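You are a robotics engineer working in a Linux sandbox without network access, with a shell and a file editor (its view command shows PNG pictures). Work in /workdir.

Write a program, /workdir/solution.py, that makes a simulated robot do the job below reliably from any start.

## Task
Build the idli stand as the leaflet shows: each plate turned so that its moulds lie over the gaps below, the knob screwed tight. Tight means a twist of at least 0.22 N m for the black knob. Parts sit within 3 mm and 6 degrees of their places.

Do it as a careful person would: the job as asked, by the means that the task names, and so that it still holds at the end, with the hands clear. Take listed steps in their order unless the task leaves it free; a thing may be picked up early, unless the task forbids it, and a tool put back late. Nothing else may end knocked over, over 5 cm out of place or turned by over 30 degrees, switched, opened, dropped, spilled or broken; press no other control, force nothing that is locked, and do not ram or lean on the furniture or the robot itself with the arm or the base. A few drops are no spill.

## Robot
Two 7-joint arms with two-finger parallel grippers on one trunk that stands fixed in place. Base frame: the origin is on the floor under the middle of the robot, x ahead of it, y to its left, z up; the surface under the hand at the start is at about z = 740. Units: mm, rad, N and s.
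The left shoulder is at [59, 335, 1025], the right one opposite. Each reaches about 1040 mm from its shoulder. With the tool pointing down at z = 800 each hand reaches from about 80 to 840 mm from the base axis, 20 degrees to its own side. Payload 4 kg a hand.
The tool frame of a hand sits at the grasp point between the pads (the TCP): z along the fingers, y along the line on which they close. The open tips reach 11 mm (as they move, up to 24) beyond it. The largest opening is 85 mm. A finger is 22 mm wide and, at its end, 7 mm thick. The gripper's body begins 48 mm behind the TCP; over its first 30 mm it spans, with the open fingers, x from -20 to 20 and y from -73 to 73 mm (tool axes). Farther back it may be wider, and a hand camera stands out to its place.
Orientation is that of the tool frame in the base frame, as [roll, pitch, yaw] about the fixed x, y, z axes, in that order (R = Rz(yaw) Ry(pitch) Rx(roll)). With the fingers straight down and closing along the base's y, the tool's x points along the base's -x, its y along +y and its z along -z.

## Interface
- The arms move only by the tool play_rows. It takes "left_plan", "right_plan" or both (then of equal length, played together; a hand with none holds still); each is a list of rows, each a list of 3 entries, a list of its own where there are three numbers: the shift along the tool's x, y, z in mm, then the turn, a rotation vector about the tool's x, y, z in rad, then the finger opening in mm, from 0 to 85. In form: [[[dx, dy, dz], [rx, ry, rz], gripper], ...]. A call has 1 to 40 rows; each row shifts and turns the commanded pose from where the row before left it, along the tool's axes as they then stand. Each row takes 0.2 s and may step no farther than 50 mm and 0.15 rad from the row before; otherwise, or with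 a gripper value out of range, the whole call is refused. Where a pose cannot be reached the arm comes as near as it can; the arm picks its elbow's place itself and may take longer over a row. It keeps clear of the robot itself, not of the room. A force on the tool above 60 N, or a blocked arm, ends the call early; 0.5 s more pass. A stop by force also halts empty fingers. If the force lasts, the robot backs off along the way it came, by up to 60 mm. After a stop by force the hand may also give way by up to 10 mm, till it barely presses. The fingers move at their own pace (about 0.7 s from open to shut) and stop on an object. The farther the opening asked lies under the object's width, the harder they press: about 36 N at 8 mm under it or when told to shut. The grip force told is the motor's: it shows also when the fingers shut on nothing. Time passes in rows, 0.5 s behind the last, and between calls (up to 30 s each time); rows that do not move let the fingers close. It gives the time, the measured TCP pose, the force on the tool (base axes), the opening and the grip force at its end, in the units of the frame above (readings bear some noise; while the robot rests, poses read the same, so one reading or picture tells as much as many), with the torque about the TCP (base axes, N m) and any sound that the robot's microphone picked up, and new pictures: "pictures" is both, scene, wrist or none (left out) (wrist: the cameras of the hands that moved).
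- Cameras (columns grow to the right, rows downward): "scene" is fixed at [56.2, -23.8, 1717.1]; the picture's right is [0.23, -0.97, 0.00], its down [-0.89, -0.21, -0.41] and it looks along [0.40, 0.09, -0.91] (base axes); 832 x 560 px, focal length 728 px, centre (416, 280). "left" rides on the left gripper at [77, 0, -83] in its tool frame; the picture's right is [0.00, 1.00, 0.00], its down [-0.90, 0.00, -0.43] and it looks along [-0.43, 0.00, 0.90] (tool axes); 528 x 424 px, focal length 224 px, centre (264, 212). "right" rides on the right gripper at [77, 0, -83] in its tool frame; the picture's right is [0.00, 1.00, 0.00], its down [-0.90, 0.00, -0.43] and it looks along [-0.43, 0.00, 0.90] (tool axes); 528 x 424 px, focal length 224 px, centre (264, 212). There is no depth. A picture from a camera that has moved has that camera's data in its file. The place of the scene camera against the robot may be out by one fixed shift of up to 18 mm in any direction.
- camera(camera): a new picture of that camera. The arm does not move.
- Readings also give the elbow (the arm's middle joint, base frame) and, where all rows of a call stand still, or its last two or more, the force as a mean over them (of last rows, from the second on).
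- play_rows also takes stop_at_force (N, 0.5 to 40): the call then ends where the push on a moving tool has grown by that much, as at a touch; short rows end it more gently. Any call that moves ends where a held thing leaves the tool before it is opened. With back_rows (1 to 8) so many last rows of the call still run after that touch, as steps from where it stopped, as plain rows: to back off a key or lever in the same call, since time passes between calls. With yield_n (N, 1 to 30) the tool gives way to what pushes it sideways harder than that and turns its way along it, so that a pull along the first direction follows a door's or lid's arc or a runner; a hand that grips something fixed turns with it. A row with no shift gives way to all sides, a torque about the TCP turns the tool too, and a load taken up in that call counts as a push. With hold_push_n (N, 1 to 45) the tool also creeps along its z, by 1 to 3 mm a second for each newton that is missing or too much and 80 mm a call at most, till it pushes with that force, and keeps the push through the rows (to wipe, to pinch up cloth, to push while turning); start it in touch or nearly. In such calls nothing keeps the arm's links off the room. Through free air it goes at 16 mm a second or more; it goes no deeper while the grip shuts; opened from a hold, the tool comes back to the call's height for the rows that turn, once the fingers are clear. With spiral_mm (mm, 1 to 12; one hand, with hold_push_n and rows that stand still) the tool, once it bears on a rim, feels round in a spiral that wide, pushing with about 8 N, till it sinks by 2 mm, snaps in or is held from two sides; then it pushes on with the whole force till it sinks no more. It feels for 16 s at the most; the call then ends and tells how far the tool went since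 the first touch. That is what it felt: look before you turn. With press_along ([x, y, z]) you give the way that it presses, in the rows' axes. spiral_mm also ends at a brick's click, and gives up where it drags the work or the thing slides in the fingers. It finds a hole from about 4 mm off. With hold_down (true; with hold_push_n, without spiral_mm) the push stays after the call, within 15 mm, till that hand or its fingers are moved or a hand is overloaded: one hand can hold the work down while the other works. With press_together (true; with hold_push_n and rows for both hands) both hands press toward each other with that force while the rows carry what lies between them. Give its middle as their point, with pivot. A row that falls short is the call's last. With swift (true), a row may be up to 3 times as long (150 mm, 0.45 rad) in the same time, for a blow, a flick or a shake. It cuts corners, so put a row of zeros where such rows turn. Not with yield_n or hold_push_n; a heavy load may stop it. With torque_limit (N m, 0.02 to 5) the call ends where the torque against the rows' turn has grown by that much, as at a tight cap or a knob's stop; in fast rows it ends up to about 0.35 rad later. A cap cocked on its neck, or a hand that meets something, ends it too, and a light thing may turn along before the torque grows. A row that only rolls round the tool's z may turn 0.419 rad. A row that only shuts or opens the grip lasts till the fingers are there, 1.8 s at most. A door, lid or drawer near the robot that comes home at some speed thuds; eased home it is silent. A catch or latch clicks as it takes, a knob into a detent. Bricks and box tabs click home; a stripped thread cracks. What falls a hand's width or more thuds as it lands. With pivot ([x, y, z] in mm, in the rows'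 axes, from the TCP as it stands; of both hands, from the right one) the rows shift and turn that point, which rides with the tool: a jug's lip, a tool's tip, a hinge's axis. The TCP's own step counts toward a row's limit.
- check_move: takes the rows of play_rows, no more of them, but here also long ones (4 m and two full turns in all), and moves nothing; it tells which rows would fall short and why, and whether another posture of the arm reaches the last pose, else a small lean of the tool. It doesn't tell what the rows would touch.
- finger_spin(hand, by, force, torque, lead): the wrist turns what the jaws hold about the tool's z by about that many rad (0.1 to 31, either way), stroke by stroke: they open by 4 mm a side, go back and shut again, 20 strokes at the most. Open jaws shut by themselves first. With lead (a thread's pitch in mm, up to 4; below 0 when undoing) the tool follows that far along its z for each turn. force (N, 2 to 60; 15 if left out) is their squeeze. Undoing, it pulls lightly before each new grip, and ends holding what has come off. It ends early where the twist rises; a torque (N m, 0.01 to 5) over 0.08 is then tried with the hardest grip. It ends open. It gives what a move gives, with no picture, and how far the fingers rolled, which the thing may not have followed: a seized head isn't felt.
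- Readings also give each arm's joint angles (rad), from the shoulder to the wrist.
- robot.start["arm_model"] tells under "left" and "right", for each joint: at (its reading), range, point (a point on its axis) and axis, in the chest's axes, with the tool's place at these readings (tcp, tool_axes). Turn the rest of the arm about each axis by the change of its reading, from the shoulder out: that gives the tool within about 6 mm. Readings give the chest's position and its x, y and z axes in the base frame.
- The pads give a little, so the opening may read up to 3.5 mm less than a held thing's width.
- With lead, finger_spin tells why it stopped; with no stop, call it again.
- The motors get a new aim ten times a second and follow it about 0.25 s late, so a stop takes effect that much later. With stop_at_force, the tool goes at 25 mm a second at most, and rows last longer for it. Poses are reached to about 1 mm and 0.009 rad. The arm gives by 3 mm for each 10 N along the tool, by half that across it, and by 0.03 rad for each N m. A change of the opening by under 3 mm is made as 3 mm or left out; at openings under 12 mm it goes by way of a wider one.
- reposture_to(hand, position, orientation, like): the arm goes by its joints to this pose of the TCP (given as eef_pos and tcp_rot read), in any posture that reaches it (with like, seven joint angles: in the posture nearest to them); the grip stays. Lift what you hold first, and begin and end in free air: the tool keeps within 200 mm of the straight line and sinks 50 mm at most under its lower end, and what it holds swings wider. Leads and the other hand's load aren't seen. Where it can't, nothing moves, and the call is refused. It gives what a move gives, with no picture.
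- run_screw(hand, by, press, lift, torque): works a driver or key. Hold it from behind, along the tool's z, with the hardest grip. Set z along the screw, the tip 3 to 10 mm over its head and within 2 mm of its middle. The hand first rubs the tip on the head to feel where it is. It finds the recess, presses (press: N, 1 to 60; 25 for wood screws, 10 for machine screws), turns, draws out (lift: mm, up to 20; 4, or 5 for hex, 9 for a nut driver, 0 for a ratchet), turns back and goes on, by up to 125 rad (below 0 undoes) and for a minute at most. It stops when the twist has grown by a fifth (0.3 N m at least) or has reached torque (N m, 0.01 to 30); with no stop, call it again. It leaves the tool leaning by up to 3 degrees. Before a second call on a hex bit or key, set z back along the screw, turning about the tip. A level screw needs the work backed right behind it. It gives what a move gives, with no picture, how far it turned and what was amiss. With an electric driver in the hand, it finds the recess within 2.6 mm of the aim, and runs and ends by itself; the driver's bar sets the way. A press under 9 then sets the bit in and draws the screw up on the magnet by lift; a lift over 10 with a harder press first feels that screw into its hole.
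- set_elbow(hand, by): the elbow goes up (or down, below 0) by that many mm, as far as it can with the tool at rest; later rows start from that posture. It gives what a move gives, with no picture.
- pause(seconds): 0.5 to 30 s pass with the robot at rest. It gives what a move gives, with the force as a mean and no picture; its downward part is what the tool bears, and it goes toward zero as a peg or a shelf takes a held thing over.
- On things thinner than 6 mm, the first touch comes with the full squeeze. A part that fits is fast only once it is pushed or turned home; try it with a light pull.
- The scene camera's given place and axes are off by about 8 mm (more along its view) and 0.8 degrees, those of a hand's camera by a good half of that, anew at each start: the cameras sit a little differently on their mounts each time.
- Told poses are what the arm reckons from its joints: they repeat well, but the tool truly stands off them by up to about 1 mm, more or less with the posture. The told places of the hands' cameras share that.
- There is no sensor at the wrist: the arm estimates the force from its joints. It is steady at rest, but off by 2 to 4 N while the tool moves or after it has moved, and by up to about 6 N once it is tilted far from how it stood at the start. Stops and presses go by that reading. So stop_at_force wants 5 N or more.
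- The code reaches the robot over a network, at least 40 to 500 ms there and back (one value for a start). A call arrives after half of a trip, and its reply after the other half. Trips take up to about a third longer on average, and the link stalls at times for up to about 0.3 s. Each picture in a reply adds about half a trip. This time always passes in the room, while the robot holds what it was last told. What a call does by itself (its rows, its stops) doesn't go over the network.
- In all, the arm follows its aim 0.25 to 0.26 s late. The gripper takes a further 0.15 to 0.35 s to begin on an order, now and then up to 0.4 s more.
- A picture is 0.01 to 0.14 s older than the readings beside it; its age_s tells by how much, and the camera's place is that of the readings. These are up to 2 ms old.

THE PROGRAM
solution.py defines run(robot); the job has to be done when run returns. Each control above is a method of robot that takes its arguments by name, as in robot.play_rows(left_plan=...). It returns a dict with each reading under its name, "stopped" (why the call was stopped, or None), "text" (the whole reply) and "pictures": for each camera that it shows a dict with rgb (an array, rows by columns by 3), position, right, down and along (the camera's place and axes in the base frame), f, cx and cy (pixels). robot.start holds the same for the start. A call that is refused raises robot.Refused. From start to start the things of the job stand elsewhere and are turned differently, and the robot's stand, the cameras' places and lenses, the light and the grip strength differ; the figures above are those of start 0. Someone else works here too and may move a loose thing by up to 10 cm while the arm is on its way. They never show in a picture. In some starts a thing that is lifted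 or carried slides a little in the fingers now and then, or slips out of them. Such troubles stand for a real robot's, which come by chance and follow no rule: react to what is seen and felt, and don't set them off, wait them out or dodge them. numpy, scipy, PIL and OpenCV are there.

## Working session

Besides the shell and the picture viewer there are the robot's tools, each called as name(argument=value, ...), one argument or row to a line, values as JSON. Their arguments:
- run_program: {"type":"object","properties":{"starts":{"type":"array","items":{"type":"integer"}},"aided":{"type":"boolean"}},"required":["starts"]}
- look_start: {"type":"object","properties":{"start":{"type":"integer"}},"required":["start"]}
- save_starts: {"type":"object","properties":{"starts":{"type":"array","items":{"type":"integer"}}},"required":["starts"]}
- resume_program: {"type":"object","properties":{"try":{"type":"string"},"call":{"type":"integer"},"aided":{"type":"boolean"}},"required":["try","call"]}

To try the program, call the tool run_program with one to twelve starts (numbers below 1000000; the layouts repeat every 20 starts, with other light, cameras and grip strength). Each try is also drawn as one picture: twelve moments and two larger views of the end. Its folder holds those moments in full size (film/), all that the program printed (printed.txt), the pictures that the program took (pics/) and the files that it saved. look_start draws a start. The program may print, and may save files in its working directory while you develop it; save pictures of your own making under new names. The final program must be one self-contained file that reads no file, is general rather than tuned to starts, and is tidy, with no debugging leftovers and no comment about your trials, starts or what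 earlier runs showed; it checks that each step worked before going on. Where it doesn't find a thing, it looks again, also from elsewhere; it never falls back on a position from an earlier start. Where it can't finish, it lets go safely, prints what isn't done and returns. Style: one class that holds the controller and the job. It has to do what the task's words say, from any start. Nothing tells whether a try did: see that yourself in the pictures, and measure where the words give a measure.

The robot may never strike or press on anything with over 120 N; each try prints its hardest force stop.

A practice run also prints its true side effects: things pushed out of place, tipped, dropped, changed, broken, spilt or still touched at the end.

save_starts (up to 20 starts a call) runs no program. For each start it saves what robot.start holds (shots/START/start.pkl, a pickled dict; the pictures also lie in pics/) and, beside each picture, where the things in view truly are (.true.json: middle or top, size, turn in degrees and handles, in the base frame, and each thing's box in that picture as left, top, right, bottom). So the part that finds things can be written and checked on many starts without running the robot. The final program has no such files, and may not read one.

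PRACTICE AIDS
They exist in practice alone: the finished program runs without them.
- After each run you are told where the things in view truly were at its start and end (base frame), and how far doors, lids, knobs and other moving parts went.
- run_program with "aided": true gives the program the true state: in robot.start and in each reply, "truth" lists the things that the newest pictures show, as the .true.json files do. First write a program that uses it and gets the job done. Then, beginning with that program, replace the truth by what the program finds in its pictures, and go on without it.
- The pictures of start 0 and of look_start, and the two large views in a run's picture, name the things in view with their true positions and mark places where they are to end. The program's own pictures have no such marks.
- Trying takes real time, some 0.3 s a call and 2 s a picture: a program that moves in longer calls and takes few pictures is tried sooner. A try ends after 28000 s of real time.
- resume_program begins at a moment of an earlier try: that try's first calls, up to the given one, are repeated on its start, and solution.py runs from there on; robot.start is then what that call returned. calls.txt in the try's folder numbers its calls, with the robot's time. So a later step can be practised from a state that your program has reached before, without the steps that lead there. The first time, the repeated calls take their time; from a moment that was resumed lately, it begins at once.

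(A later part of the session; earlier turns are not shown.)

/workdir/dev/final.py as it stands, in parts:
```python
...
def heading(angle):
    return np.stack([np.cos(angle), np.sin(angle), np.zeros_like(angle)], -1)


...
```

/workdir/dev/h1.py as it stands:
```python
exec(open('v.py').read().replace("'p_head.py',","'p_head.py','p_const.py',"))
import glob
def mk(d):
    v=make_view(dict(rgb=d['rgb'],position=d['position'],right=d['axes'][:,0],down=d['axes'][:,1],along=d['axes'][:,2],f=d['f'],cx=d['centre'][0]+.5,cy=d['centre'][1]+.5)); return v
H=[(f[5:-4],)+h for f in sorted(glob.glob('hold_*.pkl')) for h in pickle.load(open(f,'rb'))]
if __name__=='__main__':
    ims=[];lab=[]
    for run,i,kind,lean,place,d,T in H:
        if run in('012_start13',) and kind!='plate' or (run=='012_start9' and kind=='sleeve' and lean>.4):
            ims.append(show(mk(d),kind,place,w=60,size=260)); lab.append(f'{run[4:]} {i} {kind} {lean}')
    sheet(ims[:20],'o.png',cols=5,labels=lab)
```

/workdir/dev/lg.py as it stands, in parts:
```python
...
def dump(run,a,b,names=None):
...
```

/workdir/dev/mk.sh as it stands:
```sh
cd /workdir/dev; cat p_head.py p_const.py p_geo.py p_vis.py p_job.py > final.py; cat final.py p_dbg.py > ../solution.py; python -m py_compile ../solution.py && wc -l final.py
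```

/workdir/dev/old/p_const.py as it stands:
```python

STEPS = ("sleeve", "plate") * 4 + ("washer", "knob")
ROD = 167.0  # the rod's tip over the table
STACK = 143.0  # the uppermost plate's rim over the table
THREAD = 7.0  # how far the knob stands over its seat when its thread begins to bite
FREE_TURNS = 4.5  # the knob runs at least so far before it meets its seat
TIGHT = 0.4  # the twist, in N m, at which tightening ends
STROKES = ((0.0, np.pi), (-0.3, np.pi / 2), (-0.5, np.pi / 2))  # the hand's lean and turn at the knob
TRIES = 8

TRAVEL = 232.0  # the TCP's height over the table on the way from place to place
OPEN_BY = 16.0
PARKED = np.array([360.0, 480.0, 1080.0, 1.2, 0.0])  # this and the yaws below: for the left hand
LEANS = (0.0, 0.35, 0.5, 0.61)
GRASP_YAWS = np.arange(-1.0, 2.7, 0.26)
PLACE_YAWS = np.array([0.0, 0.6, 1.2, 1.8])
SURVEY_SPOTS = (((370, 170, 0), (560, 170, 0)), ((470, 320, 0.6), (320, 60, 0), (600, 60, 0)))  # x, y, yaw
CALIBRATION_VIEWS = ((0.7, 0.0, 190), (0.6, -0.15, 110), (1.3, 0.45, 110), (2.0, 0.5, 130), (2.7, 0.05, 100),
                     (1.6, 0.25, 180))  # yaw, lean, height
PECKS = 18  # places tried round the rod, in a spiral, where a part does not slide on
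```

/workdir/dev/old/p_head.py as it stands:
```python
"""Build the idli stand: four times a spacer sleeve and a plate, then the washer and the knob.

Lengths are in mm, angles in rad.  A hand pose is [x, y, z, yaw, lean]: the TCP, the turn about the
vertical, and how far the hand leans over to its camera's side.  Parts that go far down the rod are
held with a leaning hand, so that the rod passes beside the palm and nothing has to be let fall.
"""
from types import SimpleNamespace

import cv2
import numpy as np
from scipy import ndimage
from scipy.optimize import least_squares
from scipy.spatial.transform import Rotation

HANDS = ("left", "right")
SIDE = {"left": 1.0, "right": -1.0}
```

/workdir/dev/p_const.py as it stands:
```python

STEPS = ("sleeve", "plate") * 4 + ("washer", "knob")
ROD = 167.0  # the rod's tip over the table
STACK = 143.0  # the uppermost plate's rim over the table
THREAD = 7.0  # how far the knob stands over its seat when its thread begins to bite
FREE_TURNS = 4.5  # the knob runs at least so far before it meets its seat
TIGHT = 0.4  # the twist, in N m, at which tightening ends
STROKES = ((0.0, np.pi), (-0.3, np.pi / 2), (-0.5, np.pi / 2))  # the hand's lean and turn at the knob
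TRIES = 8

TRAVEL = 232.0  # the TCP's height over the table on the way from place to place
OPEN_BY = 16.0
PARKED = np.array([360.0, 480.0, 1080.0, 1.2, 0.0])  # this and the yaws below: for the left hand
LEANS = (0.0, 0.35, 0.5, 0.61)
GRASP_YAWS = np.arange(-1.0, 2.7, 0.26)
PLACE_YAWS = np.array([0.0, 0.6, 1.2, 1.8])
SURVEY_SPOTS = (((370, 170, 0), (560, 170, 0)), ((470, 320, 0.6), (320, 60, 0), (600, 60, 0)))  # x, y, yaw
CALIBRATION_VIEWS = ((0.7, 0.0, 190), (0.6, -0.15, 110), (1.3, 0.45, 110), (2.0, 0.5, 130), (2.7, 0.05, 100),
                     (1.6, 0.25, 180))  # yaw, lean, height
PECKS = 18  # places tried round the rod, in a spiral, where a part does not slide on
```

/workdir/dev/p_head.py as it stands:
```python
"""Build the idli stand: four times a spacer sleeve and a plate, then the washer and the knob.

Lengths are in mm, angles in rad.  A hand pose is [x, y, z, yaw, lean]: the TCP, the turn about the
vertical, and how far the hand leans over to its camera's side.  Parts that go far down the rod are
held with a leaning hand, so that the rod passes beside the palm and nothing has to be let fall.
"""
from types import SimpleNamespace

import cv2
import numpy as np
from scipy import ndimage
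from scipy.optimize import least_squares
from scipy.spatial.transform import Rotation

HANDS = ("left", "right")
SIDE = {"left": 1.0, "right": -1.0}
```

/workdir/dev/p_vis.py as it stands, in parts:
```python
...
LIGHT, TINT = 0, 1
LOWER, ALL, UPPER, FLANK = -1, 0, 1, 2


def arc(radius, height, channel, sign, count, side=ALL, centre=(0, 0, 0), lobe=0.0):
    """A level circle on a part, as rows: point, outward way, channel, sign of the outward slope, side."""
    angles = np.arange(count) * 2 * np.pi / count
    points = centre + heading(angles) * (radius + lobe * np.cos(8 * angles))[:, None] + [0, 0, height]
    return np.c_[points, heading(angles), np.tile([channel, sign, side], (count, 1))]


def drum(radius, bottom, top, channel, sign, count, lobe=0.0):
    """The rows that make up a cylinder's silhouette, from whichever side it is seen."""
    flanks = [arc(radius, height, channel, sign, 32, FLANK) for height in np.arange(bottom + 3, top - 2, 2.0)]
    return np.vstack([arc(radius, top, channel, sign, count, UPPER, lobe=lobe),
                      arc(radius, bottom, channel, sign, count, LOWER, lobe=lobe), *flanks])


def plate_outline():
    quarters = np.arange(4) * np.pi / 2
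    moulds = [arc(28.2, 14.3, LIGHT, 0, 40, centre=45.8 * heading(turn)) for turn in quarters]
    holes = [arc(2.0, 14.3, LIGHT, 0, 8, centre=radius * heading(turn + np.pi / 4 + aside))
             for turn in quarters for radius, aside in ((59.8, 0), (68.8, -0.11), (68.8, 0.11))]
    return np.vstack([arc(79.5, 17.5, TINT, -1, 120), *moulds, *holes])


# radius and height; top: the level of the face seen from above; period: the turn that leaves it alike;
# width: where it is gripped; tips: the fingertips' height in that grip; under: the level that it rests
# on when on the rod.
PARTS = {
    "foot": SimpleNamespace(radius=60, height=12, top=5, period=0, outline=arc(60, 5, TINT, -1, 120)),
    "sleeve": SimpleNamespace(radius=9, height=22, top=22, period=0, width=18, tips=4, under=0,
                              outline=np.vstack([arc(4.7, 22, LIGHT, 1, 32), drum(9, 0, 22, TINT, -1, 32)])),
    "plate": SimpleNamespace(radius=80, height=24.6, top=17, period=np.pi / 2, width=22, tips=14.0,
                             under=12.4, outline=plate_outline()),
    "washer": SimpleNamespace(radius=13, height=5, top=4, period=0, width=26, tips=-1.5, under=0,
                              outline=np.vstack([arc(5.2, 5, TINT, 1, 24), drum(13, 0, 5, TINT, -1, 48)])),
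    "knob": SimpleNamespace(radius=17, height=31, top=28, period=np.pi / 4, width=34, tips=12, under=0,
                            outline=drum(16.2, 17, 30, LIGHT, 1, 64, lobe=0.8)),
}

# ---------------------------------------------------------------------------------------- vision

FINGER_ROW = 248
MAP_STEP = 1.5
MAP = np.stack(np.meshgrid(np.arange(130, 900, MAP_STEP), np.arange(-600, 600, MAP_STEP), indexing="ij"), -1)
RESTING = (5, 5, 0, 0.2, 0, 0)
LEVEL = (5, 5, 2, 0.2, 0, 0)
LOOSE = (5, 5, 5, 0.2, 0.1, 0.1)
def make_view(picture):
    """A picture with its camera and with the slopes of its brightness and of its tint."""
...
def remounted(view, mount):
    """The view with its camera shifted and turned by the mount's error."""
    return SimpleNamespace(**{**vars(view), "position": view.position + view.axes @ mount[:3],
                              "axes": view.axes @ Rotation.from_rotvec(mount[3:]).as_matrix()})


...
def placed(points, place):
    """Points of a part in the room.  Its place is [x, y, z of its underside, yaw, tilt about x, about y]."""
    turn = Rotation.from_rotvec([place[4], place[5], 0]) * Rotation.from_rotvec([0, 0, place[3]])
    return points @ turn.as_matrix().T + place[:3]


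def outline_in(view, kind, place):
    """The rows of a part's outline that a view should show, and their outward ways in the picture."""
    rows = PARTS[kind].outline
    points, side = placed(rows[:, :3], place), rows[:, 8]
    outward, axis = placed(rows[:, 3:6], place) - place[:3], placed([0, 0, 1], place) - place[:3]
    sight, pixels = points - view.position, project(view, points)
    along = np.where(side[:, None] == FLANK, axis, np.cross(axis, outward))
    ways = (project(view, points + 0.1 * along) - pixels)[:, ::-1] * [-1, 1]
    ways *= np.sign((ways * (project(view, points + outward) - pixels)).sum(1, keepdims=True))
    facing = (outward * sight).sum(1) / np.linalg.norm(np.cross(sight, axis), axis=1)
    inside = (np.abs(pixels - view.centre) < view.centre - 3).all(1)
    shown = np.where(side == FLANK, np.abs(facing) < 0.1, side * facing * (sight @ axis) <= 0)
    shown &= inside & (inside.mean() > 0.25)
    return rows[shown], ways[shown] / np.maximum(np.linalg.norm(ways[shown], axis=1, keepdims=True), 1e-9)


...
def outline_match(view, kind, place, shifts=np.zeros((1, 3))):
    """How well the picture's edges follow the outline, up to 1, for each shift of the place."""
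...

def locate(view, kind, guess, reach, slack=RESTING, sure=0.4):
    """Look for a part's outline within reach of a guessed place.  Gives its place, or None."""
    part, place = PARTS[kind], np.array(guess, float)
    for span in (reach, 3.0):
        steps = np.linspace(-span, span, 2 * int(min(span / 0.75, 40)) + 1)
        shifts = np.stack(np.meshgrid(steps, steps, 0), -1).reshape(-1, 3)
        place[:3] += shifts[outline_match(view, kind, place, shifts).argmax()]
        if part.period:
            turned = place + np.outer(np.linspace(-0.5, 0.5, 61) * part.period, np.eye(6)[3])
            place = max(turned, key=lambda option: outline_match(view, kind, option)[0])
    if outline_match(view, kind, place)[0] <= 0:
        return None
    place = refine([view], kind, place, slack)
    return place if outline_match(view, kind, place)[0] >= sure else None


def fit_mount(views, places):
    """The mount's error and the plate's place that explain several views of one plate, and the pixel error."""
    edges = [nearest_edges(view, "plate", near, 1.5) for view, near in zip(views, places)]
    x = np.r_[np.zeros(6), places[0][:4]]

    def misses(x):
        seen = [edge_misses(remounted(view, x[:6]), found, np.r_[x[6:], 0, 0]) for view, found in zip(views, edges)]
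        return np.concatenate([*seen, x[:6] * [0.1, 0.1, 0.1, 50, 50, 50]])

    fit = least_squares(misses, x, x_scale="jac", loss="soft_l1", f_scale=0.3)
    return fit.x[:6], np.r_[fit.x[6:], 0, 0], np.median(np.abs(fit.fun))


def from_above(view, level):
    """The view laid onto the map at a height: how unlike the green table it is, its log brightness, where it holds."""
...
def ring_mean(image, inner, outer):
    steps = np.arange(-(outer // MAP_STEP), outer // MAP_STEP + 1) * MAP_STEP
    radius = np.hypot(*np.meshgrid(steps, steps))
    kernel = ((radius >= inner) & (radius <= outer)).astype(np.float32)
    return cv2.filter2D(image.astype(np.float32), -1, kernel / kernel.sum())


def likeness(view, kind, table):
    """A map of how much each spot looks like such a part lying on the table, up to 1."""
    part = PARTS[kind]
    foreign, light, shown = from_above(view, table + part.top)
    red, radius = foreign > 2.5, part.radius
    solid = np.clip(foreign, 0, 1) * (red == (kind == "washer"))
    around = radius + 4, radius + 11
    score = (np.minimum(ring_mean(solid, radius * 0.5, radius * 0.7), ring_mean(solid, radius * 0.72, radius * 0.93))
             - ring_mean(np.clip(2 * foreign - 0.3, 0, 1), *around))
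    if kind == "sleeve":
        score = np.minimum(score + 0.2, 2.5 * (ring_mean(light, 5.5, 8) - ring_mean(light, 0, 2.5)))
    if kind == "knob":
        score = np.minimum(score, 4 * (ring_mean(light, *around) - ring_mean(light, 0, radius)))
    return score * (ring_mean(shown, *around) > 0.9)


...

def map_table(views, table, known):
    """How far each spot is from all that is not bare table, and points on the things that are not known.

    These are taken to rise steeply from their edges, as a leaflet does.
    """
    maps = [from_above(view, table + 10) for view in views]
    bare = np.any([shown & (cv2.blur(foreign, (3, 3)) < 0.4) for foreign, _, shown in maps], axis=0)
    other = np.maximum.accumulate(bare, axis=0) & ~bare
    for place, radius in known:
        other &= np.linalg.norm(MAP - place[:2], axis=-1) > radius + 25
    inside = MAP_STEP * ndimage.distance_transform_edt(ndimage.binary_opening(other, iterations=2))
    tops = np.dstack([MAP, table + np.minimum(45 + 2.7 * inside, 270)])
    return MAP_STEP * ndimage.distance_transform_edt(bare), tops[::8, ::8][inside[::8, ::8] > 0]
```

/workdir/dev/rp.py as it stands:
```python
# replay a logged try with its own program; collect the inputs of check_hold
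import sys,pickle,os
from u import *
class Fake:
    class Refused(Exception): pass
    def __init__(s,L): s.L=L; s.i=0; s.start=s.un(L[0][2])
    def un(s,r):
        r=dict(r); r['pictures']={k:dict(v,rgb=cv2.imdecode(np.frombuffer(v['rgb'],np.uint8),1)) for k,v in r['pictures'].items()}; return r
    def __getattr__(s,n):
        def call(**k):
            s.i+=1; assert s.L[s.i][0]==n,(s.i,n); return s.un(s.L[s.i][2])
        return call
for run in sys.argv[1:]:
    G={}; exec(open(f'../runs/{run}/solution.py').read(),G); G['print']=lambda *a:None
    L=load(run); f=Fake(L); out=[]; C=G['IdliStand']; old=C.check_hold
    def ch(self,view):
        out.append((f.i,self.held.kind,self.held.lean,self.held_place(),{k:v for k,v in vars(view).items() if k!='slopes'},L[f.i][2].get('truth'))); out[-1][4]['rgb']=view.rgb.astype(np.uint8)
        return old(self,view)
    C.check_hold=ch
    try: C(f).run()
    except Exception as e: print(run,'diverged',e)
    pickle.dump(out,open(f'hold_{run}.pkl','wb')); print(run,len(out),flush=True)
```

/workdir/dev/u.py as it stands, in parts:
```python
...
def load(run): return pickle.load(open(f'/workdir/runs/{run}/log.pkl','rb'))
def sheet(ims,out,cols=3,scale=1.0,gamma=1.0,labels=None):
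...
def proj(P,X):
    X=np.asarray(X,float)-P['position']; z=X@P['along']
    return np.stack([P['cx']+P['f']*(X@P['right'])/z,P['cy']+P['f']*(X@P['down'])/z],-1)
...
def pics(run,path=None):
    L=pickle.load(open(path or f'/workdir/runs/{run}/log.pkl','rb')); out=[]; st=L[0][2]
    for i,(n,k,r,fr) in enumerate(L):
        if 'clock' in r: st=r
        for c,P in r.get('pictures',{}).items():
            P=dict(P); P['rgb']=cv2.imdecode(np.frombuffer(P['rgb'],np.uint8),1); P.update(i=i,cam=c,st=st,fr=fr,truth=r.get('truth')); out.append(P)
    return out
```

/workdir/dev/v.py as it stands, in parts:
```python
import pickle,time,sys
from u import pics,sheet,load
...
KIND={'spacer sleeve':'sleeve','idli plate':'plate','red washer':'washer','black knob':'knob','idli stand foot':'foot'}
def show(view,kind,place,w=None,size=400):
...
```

```bash
cd /workdir/dev; python - <<'E'
s=open('rp.py').read()
s=s.replace("    C.check_hold=ch\n","""    C.check_hold=ch; loc=[]; ol=G['locate']
    def lo(view,kind,guess,reach,*a,**k):
        r=ol(view,kind,guess,reach,*a,**k)
        if kind in('sleeve','knob','washer'):
            d={k:v for k,v in vars(view).items() if k!='slopes'}; d['rgb']=view.rgb.astype(np.uint8)
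            loc.append((f.i,sys._getframe(1).f_code.co_name,kind,np.array(guess),reach,k,r,d,L[f.i][2].get('truth')))
        return r
    G['locate']=lo
""").replace("print(run,len(out)","pickle.dump(loc,open(f'loc_{run}.pkl','wb')); print(run,len(out)")
open('rp.py','w').write(s)
E
(python rp.py 012_start13 012_start8 012_start6 012_start10 012_start15 & python rp.py 012_start9 012_start11 012_start14 012_start16 012_start17; wait)
cat > h3.py <<'E'
exec(open('h1.py').read().split("H=[")[0])
S=PARTS['sleeve']
bore=arc(4.7,22,LIGHT,1,32)
V={'tint':np.vstack([bore,drum(9,0,22,TINT,-1,32)]),'uns':np.vstack([bore,drum(9,0,22,LIGHT,0,32)]),'mix':np.vstack([bore,drum(9,0,22,LIGHT,0,32),drum(9,0,22,TINT,-1,32)])}
R={}
for f in sorted(glob.glob('loc_*.pkl')):
  for i,who,kind,guess,reach,k,old,d,T in pickle.load(open(f,'rb')):
    if who not in('pick','find_parts'): continue
    v=mk(d); who+=str(reach)
    C=[np.array(t['centre'][:2]) for t in T if KIND.get(t['name'])==kind]
    c=min(C,key=lambda c:np.linalg.norm(c-guess[:2])) if C else np.array([9e9,0])
    true=np.linalg.norm(c-guess[:2])<8
    if who[0]=='f' and not true and np.linalg.norm(c-guess[:2])<30: continue
    if old is not None and true: R.setdefault((kind,who,'old'),[]).append((np.linalg.norm(old[:2]-c),1))
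    for name in (V if kind=='sleeve' else ['new']):
        if kind=='sleeve': S.outline=V[name]
        p=locate(v,kind,guess,reach,sure=-1); m=0 if p is None else outline_match(v,kind,p)[0]
        R.setdefault((kind,who,name) if true else (kind,who,name,'FALSE'),[]).append((99 if p is None else np.linalg.norm(p[:2]-c),m))
for k in sorted(R):
    a=np.array(R[k]); print(k,len(a),'err med %.2f'%np.median(a[:,0]),np.sort(a[:,0])[-3:],'match',np.sort(a[:,1])[:3],'med %.2f'%np.median(a[:,1]),np.sort(a[:,1])[-2:])
E
python h3.py
```

```text
012_start9 22
012_start13 23
012_start11 20
012_start8 21
012_start14 20
012_start6 20
012_start16 20
012_start10 diverged (113, 'play_rows')
012_start10 2
012_start17 20
012_start15 20
('knob', 'find_parts5', 'new') 26 err med 1.88 [4.79 5.36 6.35] match [0.63 0.66 0.71] med 0.93 [0.95 0.96]
('knob', 'find_parts5', 'new', 'FALSE') 13 err med 568.45 [645.33 647.27 647.29] match [0.26 0.26 0.27] med 0.57 [0.58 0.6 ]
('knob', 'find_parts5', 'old') 26 err med 1.84 [4.78 5.44 6.32] match [1. 1. 1.] med 1.00 [1. 1.]
('knob', 'pick10', 'new') 35 err med 1.05 [2.08 2.34 2.54] match [0.46 0.5  0.52] med 0.72 [0.94 0.94]
('knob', 'pick10', 'old') 35 err med 1.01 [1.65 1.88 2.59] match [1. 1. 1.] med 1.00 [1. 1.]
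('knob', 'pick4', 'new') 11 err med 1.37 [1.69 1.94 2.01] match [0.36 0.39 0.41] med 0.45 [0.51 0.57]
('knob', 'pick4', 'old') 11 err med 1.27 [1.66 1.81 1.94] match [1. 1. 1.] med 1.00 [1. 1.]
('sleeve', 'find_parts5', 'mix') 83 err med 1.29 [7.   7.33 7.45] match [0.69 0.69 0.72] med 0.85 [0.95 0.95]
('sleeve', 'find_parts5', 'mix', 'FALSE') 881 err med 190.50 [656.82 661.57 671.6 ] match [0.03 0.04 0.06] med 0.25 [0.6  0.69]
('sleeve', 'find_parts5', 'old') 83 err med 1.57 [7.24 7.38 8.1 ] match [1. 1. 1.] med 1.00 [1. 1.]
('sleeve', 'find_parts5', 'tint') 83 err med 1.30 [6.88 7.32 7.49] match [0.7  0.74 0.75] med 0.88 [0.94 0.95]
('sleeve', 'find_parts5', 'tint', 'FALSE') 881 err med 189.47 [654.39 657.13 660.83] match [-0.03  0.03  0.03] med 0.24 [0.6 0.6]
('sleeve', 'find_parts5', 'uns') 83 err med 1.42 [7.07 7.45 7.52] match [0.62 0.63 0.71] med 0.88 [0.97 0.99]
('sleeve', 'find_parts5', 'uns', 'FALSE') 881 err med 190.45 [651.9  657.95 663.65] match [-0.23  0.01  0.02] med 0.28 [0.62 0.66]
('sleeve', 'pick10', 'mix') 117 err med 1.23 [3.3  3.44 3.62] match [0.41 0.44 0.44] med 0.60 [0.76 0.77]
('sleeve', 'pick10', 'old') 117 err med 1.25 [3.23 3.55 3.63] match [1. 1. 1.] med 1.00 [1. 1.]
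('sleeve', 'pick10', 'tint') 117 err med 1.15 [3.16 3.3  3.37] match [0.34 0.35 0.38] med 0.65 [0.75 0.77]
('sleeve', 'pick10', 'uns') 117 err med 1.24 [3.17 3.38 3.8 ] match [0.51 0.57 0.57] med 0.70 [0.89 0.91]
('sleeve', 'pick4', 'mix') 39 err med 1.47 [2.41 2.53 3.02] match [0.3  0.32 0.33] med 0.39 [0.47 0.5 ]
('sleeve', 'pick4', 'old') 39 err med 1.37 [2.45 2.84 2.93] match [1. 1. 1.] med 1.00 [1. 1.]
('sleeve', 'pick4', 'tint') 39 err med 1.42 [2.51 2.93 3.05] match [0.31 0.34 0.34] med 0.43 [0.5 0.5]
('sleeve', 'pick4', 'uns') 39 err med 1.38 [2.39 2.51 3.09] match [0.38 0.38 0.46] med 0.53 [0.69 0.73]
('washer', 'find_parts5', 'new') 26 err med 1.08 [4.93 5.72 6.18] match [0.96 0.97 0.97] med 0.98 [1. 1.]
('washer', 'find_parts5', 'old') 26 err med 1.08 [4.93 5.72 6.18] match [1. 1. 1.] med 1.00 [1. 1.]
('washer', 'pick10', 'new') 33 err med 1.28 [2.02 2.13 2.21] match [0.9  0.9  0.91] med 0.95 [0.99 0.99]
('washer', 'pick10', 'old') 33 err med 1.28 [2.02 2.13 2.21] match [1. 1. 1.] med 1.00 [1. 1.]
('washer', 'pick4', 'new') 11 err med 1.31 [1.55 1.65 2.26] match [0.79 0.82 0.83] med 0.86 [0.89 0.9 ]
('washer', 'pick4', 'old') 11 err med 1.31 [1.55 1.65 2.26] match [1. 1. 1.] med 1.00 [1. 1.]
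```

```bash
cd /workdir/dev; cat > h4.py <<'E'
exec(open('h1.py').read().split("H=[")[0])
S=PARTS['sleeve']
bore=arc(4.7,22,LIGHT,1,32)
S.outline=np.vstack([bore,drum(9,0,22,LIGHT,0,32)])
F=[];Tr=[]
for f in sorted(glob.glob('loc_*.pkl')):
  for i,who,kind,guess,reach,k,old,d,T in pickle.load(open(f,'rb')):
    if who!='find_parts' or kind=='washer': continue
    v=mk(d)
    C=[np.array(t['centre'][:2]) for t in T if KIND.get(t['name'])==kind]
    c=min(C,key=lambda c:np.linalg.norm(c-guess[:2])) if C else np.array([9e9,0])
    e=np.linalg.norm(c-guess[:2])
    p=locate(v,kind,guess,reach,sure=-1)
    if p is None: continue
    m=outline_match(v,kind,p)[0]
    if m>.45 or e<8: (Tr if e<8 else F).append((m,show(v,kind,p,w=30,size=150),f'{f[8:-4]} {i} {kind[:2]} {m:.2f}\n{p[:2].round()}'))
F.sort(key=lambda x:-x[0]); Tr.sort(key=lambda x:x[0]); print(len(F))
A=F[:32]+Tr[:8]
sheet([a[1] for a in A],'o.png',cols=8,labels=[a[2] for a in A])
E
python h4.py
```

```text
77
```

View /workdir/dev/o.png

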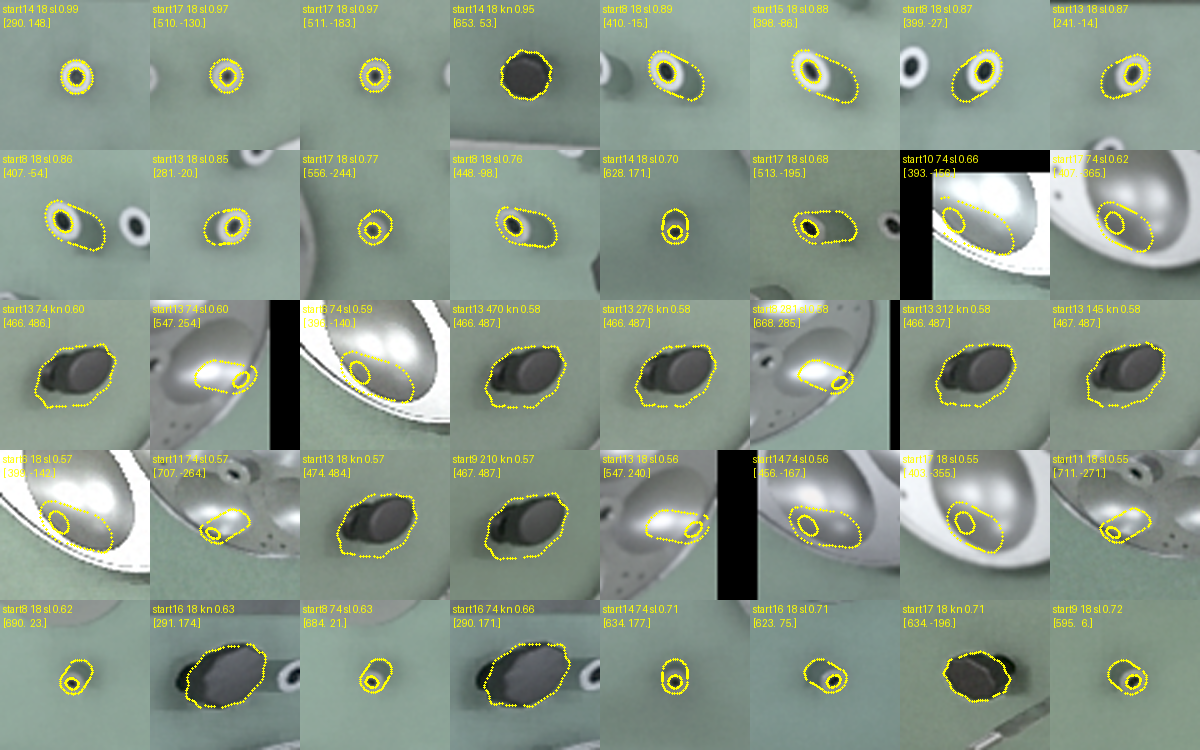

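```bash
cd /workdir/dev; python - <<'E'
from u import *
ims=[];lab=[]
for s,idx in ((0,-10),(2,-10),(4,-10),(5,-10)):
    P=pics(f'013_start{s}')[-10:]
    tgt={0:(409,98,761),2:(540,-20,748),4:(402,117,793),5:(559,120,756)}[s]
    P.sort(key=lambda p:np.linalg.norm(proj(p,tgt)-[264,150]))
    for p in P[:2]: ims.append(p['rgb'][:300]); lab.append(f"{s} {p['i']}")
P=[p for p in pics('011_start1') if p['i']>173 and 'survey' in p['fr']][:4]
for p in P: ims.append(p['rgb'][:300]); lab.append(f"n {p['i']}")
sheet(ims,'o.png',cols=3,scale=.9,gamma=.7,labels=lab)
print([ (t['name'],t['centre'],t['tilt']) for t in P[0]['truth'] if 'plate' in t['name'] or 'foot' in t['name']])
E
```

```text
[('idli stand foot', [417.0, -1.0, 823.0], 0), ('idli plate', [327.0, 192.0, 752.0], 0), ('idli plate', [393.0, -90.0, 770.0], 20), ('idli plate', [556.0, 209.0, 752.0], 0), ('idli plate', [418.0, 0.0, 775.0], 7)]
```

View /workdir/dev/o.png

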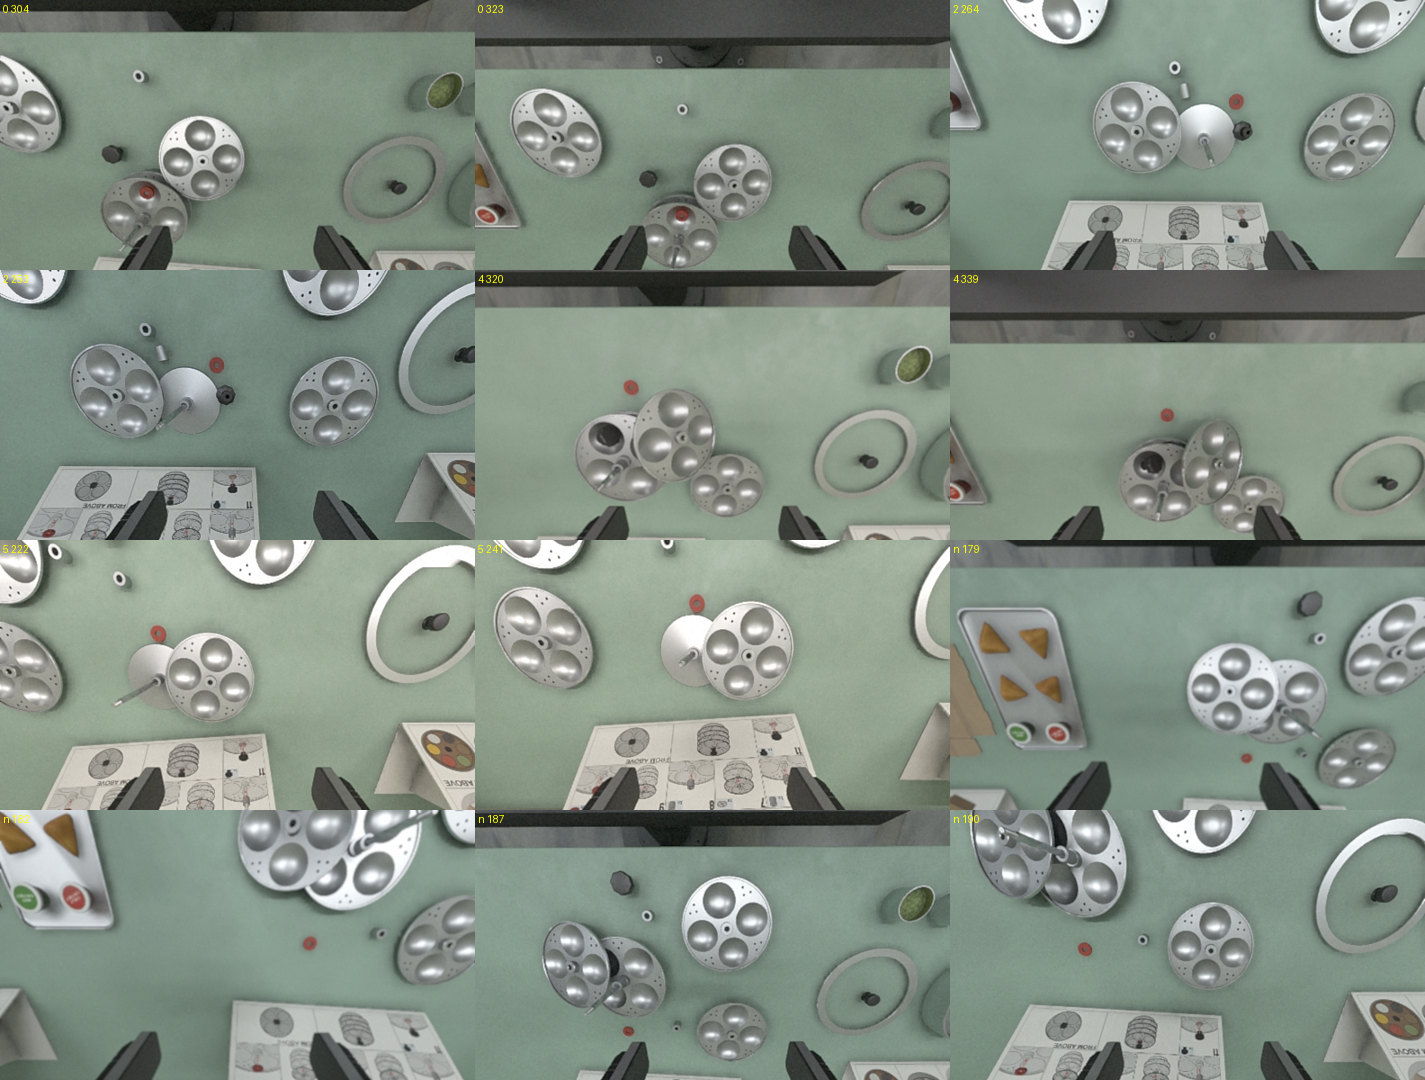

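```bash
cd /workdir/dev; python - <<'E'
s=open('p_vis.py').read()
a=s.index('# radius and height; top'); b=s.index('# ---------------------------------------------------------------------------------------- vision')
s=s[:a]+'''# radius and height; top: the level of the face seen from above; period: the turn that leaves it alike;
# width: where it is gripped; tips: the fingertips' height in that grip; under: the level that it rests
# on when on the rod; falls: the ways it may lie after a fall, as its tilt and its underside's height.
PARTS = {
    "foot": SimpleNamespace(radius=60, height=12, top=5, period=0, falls=(), outline=arc(60, 5, TINT, -1, 120)),
    "plate": SimpleNamespace(radius=80, height=24.6, top=17, period=np.pi / 2, width=22, tips=14, under=12.4,
                             falls=((0.08, 4), (0.18, 9), (0.3, 15), (0.43, 22), (0.57, 32), (0.72, 42), (0.88, 53)),
                             outline=plate_outline()),
    "sleeve": SimpleNamespace(radius=9, height=22, top=22, period=0, width=18, tips=4, under=0,
                              falls=((np.pi / 2, 9),),
                              outline=np.vstack([arc(4.7, 22, LIGHT, 1, 32), drum(9, 0, 22, LIGHT, 0, 32)])),
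    "washer": SimpleNamespace(radius=13, height=5, top=4, period=0, width=26, tips=-1.5, under=0, falls=(),
                              outline=np.vstack([arc(5.2, 5, TINT, 1, 24), drum(13, 0, 5, TINT, -1, 48)])),
    "knob": SimpleNamespace(radius=17, height=31, top=28, period=np.pi / 4, width=34, tips=12, under=0,
                            falls=((1.06, 6), (np.pi / 2, 16)),
                            outline=np.vstack([drum(16.2, 17, 30, LIGHT, 1, 64, lobe=0.8),
                                               arc(8, 0, LIGHT, 1, 24, STEM)])),
}

'''+s[b:]
s=s.replace(''',
                                               arc(8, 0, LIGHT, 1, 24, STEM)])),''',''',''').replace('np.vstack([drum(16.2, 17, 30, LIGHT, 1, 64, lobe=0.8),','drum(16.2, 17, 30, LIGHT, 1, 64, lobe=0.8)),')
s=s.replace('LOWER, ALL, UPPER, FLANK = -1, 0, 1, 2','LOWER, FACE, UPPER, FLANK = -1, 0, 1, 2').replace('side=ALL','side=FACE')
s=s.replace('''    shown = np.where(side == FLANK, np.abs(facing) < 0.1, side * facing * (sight @ axis) <= 0)
''','''    shown = np.where(side == FLANK, np.abs(facing) < 0.1, np.where(side == FACE, 1, side * facing) * (sight @ axis) < 0)
''')
s=s.replace('''def locate(view, kind, guess''','''def grid(reach, step):
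    steps = np.linspace(-reach, reach, 2 * int(min(reach / step, 40)) + 1)
    return np.stack(np.meshgrid(steps, steps, 0), -1).reshape(-1, 3)


def locate(view, kind, guess''')
s=s.replace('''        steps = np.linspace(-span, span, 2 * int(min(span / 0.75, 40)) + 1)
        shifts = np.stack(np.meshgrid(steps, steps, 0), -1).reshape(-1, 3)
''','''        shifts = grid(span, 0.75)
''')
s=s.replace('''def fit_mount(''','''def on_level(view, point, level):
    """Where the view's ray through a point crosses a height."""
    return view.position + (point - view.position) * (level - view.position[2]) / (point[2] - view.position[2])


def locate_fallen(view, kind, point, table):
    """Look for a part that lies tilted about where the view shows a point.  Gives its place, or None."""
    part, tried = PARTS[kind], []
    shifts = grid(0.3 * part.radius + 4, 0.02 * part.radius + 0.7)
    for tilt, height in part.falls:
        for way in np.linspace(0, 2 * np.pi, int(6 + 18 * tilt), endpoint=False):
            place = np.r_[0, 0, table + height, 0, tilt * heading(way)[:2]]
            middle = placed([0, 0, 0.6 * part.height], place)
            place[:3] += on_level(view, point, middle[2]) - middle
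            match = outline_match(view, kind, place, shifts)
            tried.append((match.max(), place + np.r_[shifts[match.argmax()], 0, 0, 0]))
    slack = np.multiply(LOOSE, [1, 1, kind == "plate", 1, 1, 1])
    places = [locate(view, kind, place, 4, slack, sure=0.2) for _, place in sorted(tried, key=lambda t: -t[0])[:6]]
    places = [locate(view, kind, place, 4, slack) for place in places if place is not None]
    return max((place for place in places if place is not None), default=None,
               key=lambda place: outline_match(view, kind, place)[0])


def fit_mount(''')
a=s.index('def likeness'); b=s.index('def map_table')
s=s[:a]+'''def likeness(view, kind, table, upright):
    """A map of how much each spot looks like such a part lying on the table, up to 1."""
    part = PARTS[kind]
    foreign, light, shown = from_above(view, table + part.top)
    red, radius = foreign > 2.5, part.radius
    solid = np.clip(foreign, 0, 1) * (red == (kind == "washer"))
    around = radius + 4, radius + 11
    score = (np.minimum(ring_mean(solid, radius * 0.5, radius * 0.7), ring_mean(solid, radius * 0.72, radius * 0.93))
             - ring_mean(np.clip(2 * foreign - 0.3, 0, 1), *around))
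    if kind == "sleeve" and upright:
        score = np.minimum(score + 0.2, 2.5 * (ring_mean(light, 5.5, 8) - ring_mean(light, 0, 2.5)))
    if kind == "knob":
        score = np.minimum(score, 4 * (ring_mean(light, *around) - ring_mean(light, 0, radius)))
    return score * (ring_mean(shown, *around) > 0.9)


def likely_spots(views, kind, table, known, upright):
    """Views, and points in them that look like such a part and are on no known one; the likeliest first."""
    part, level, spots = PARTS[kind], table + PARTS[kind].top, []
    for view in views:
        score = likeness(view, kind, table, upright)
        for other, place in known:
            middle = on_level(view, placed([0, 0, PARTS[other].top], place), level)
            score[np.linalg.norm(MAP - middle[:2], axis=-1) < PARTS[other].radius + 5 - 0.6 * part.radius] = 0
        while score.max() > (0.45 if upright else 0.2):
            spot = MAP.reshape(-1, 2)[score.argmax()]
            spots.append((score.max(), view, np.r_[spot, level]))
            score[np.linalg.norm(MAP - spot, axis=-1) < 1.5 * part.radius] = 0
    return [spot[1:] for spot in sorted(spots, key=lambda spot: -spot[0])]


def find_parts(views, kind, table, count, known):
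    """The places of up to so many parts of a kind on the table, apart from the known kinds and places.

    Fallen parts are looked for only if too few upright ones are seen clearly.
    """
    seen, clear = [], []
    for upright in (True, False):
        if len(clear) >= count:
            break
        spots = likely_spots(views, kind, table, known + [(kind, place) for place in clear], upright)
        for view, point in spots[:30 if upright else 6]:
            place = (locate(view, kind, np.r_[point[:2], table, 0, 0, 0], 5) if upright
                     else locate_fallen(view, kind, point, table))
            if place is not None:
                seen.append((outline_match(view, kind, place)[0], place))
        found, clear = [], []
        for match, place in sorted(seen, key=lambda entry: -entry[0]):
            taken = found + [other for name, other in known if name == kind]
            if all(np.linalg.norm((place - other)[:2]) > 0.6 * PARTS[kind].radius + 12 for other in taken):
                found.append(place)
                clear += [place] * int(match > CLEAR)
                DBG.append((kind, upright, match, place))
    return found[:count]


'''+s[b:]
s=s.replace('FINGER_ROW = 248\n','FINGER_ROW = 248\nCLEAR = 0.65\nDBG = []\n')
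open('p_vis.py','w').write(s)
E
cat > f1.py <<'E'
exec(open('h1.py').read().split("H=[")[0])
import ast,os
def survey_views(run,last=10):
    N=open(f'../runs/{run}/notes.txt').read().split('\n'); m=[l for l in N if ' mounts ' in l]
    M=ast.literal_eval(m[0].split(' mounts ')[1].split('}')[0]+'}') if m else dict(left=[0]*6,right=[0]*6)
    P=[p for p in pics(run) if p['cam']!='scene']
    return P,M
def truths(P):
    seen={}
    for p in P:
        for t in p['truth']:
            if t['name'] in KIND: seen[(t['name'],tuple(np.round(np.array(t['centre'])/4)))]=t
    return list(seen.values())
if __name__=='__main__':
  for s in sys.argv[1:]:
    P,M=survey_views(s)
    P=P[-10:][:2]+P[-10:][2:4] if s[:3]=='013' else [p for p in P if p['i']>173 and 'survey' in p['fr']][:4]
    V=[remounted(make_view(p),np.array(M[p['cam']],float)) for p in P]; T=truths(P)
    foot=[t for t in T if 'foot' in t['name']][0]; on=[t for t in T if np.linalg.norm(np.subtract(t['centre'],foot['centre'])[:2])<6 and t is not foot]
    pl=[t for t in on if 'plate' in t['name']]
    known=[('plate',np.r_[foot['centre'][:2],max(t['centre'][2] for t in pl)-12,0,0,0])] if pl else [('foot',np.r_[foot['centre'][:2],740,0,0,0])]
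    print(s)
    for kind,n in (('plate',4),('sleeve',4),('washer',1),('knob',1)):
        n-=sum(KIND[t['name']]==kind for t in on); DBG.clear(); t0=time.time()
        F=find_parts(V,kind,740.7,n,known); known+=[(kind,p) for p in F]
        print(' ',kind,n,'%.0fs'%(time.time()-t0),[(t['centre'],t['tilt']) for t in T if KIND[t['name']]==kind and t not in on])
        for k,u,m,p in DBG:
            if u==DBG[-1][1]: print('     ',u,'%.2f'%m,placed([0,0,PARTS[kind].height/2],p).round(),'tilt %.0f'%np.degrees(np.linalg.norm(p[4:])))
E
(python f1.py 013_start0 013_start2 013_start6 > a.txt & python f1.py 013_start4 013_start5 011_start1 > b.txt; wait); cat a.txt b.txt
```

```text
013_start0
013_start4
  plate 2 23s [([402.0, 117.0, 793.0], 42), ([530.0, 207.0, 752.0], 0)]
      False 0.92 [531. 207. 753.] tilt 0
      False 0.74 [404. 117. 794.] tilt 42
      False 0.41 [ 482. -443.  795.] tilt 53
  sleeve 1 6s [([496.0, -11.0, 786.0], 99)]
      False 0.78 [464. 514. 743.] tilt 126
      False 0.56 [502.  94. 752.] tilt 0
      False 0.42 [496. 402. 747.] tilt 106
      False 0.41 [442. 393. 753.] tilt 75
      False 0.40 [533. 426. 750.] tilt 90
  washer 1 1s [([325.0, 29.0, 742.0], 0)]
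      True 0.99 [327.  28. 743.] tilt 0
  knob 1 7s [([395.0, 2.0, 814.0], 63)]
      False 0.93 [464. 502. 752.] tilt 72
      False 0.77 [ 489. -391.  758.] tilt 85
      False 0.65 [685. 518. 752.] tilt 68
      False 0.56 [ 672. -618.  753.] tilt 66
013_start5
  plate 4 1s [([333.0, 205.0, 752.0], 0), ([357.0, -192.0, 752.0], 0), ([559.0, 120.0, 756.0], 4), ([540.0, -231.0, 752.0], 0)]
      True 0.96 [332. 206. 753.] tilt 0
      True 0.93 [ 539. -231.  753.] tilt 0
      True 0.91 [ 356. -192.  753.] tilt 0
      True 0.81 [559. 121. 753.] tilt 0
  sleeve 3 1s [([251.0, 29.0, 751.0], 0), ([375.0, -89.0, 751.0], 0), ([406.0, -6.0, 751.0], 0)]
      True 0.91 [252.  29. 752.] tilt 0
      True 0.91 [376. -88. 752.] tilt 0
      True 0.90 [407.  -6. 752.] tilt 0
      True 0.48 [ 522. -525.  752.] tilt 0
      True 0.47 [466. 497. 752.] tilt 0
      True 0.44 [355. -16. 752.] tilt 0
      True 0.40 [ 503. -522.  752.] tilt 0
  washer 1 1s [([480.0, 33.0, 742.0], 0)]
      True 0.99 [481.  34. 743.] tilt 0
  knob 1 1s [([343.0, -10.0, 755.0], 0)]
      True 0.96 [343. -10. 756.] tilt 0
011_start1Traceback (most recent call last):
  File "/workdir/dev/f1.py", line 25, in <module>
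    F=find_parts(V,kind,740.7,n,known); known+=[(kind,p) for p in F]
  File "<string>", line 419, in find_parts
  File "<string>", line 341, in locate_fallen
  File "<string>", line 319, in locate
  File "<string>", line 295, in refine
  File "<string>", line 279, in nearest_edges
  File "<string>", line 258, in edge_slopes
  File "<string>", line 231, in sample
cv2.error: OpenCV(4.12.0) /io/opencv/modules/imgproc/src/imgwarp.cpp:1703: error: (-215:Assertion failed) !_map1.empty() in function 'remap'

Traceback (most recent call last):
  File "/workdir/dev/f1.py", line 25, in <module>
    F=find_parts(V,kind,740.7,n,known); known+=[(kind,p) for p in F]
  File "<string>", line 419, in find_parts
  File "<string>", line 341, in locate_fallen
  File "<string>", line 319, in locate
  File "<string>", line 295, in refine
  File "<string>", line 279, in nearest_edges
  File "<string>", line 258, in edge_slopes
  File "<string>", line 231, in sample
cv2.error: OpenCV(4.12.0) /io/opencv/modules/imgproc/src/imgwarp.cpp:1703: error: (-215:Assertion failed) !_map1.empty() in function 'remap'
```

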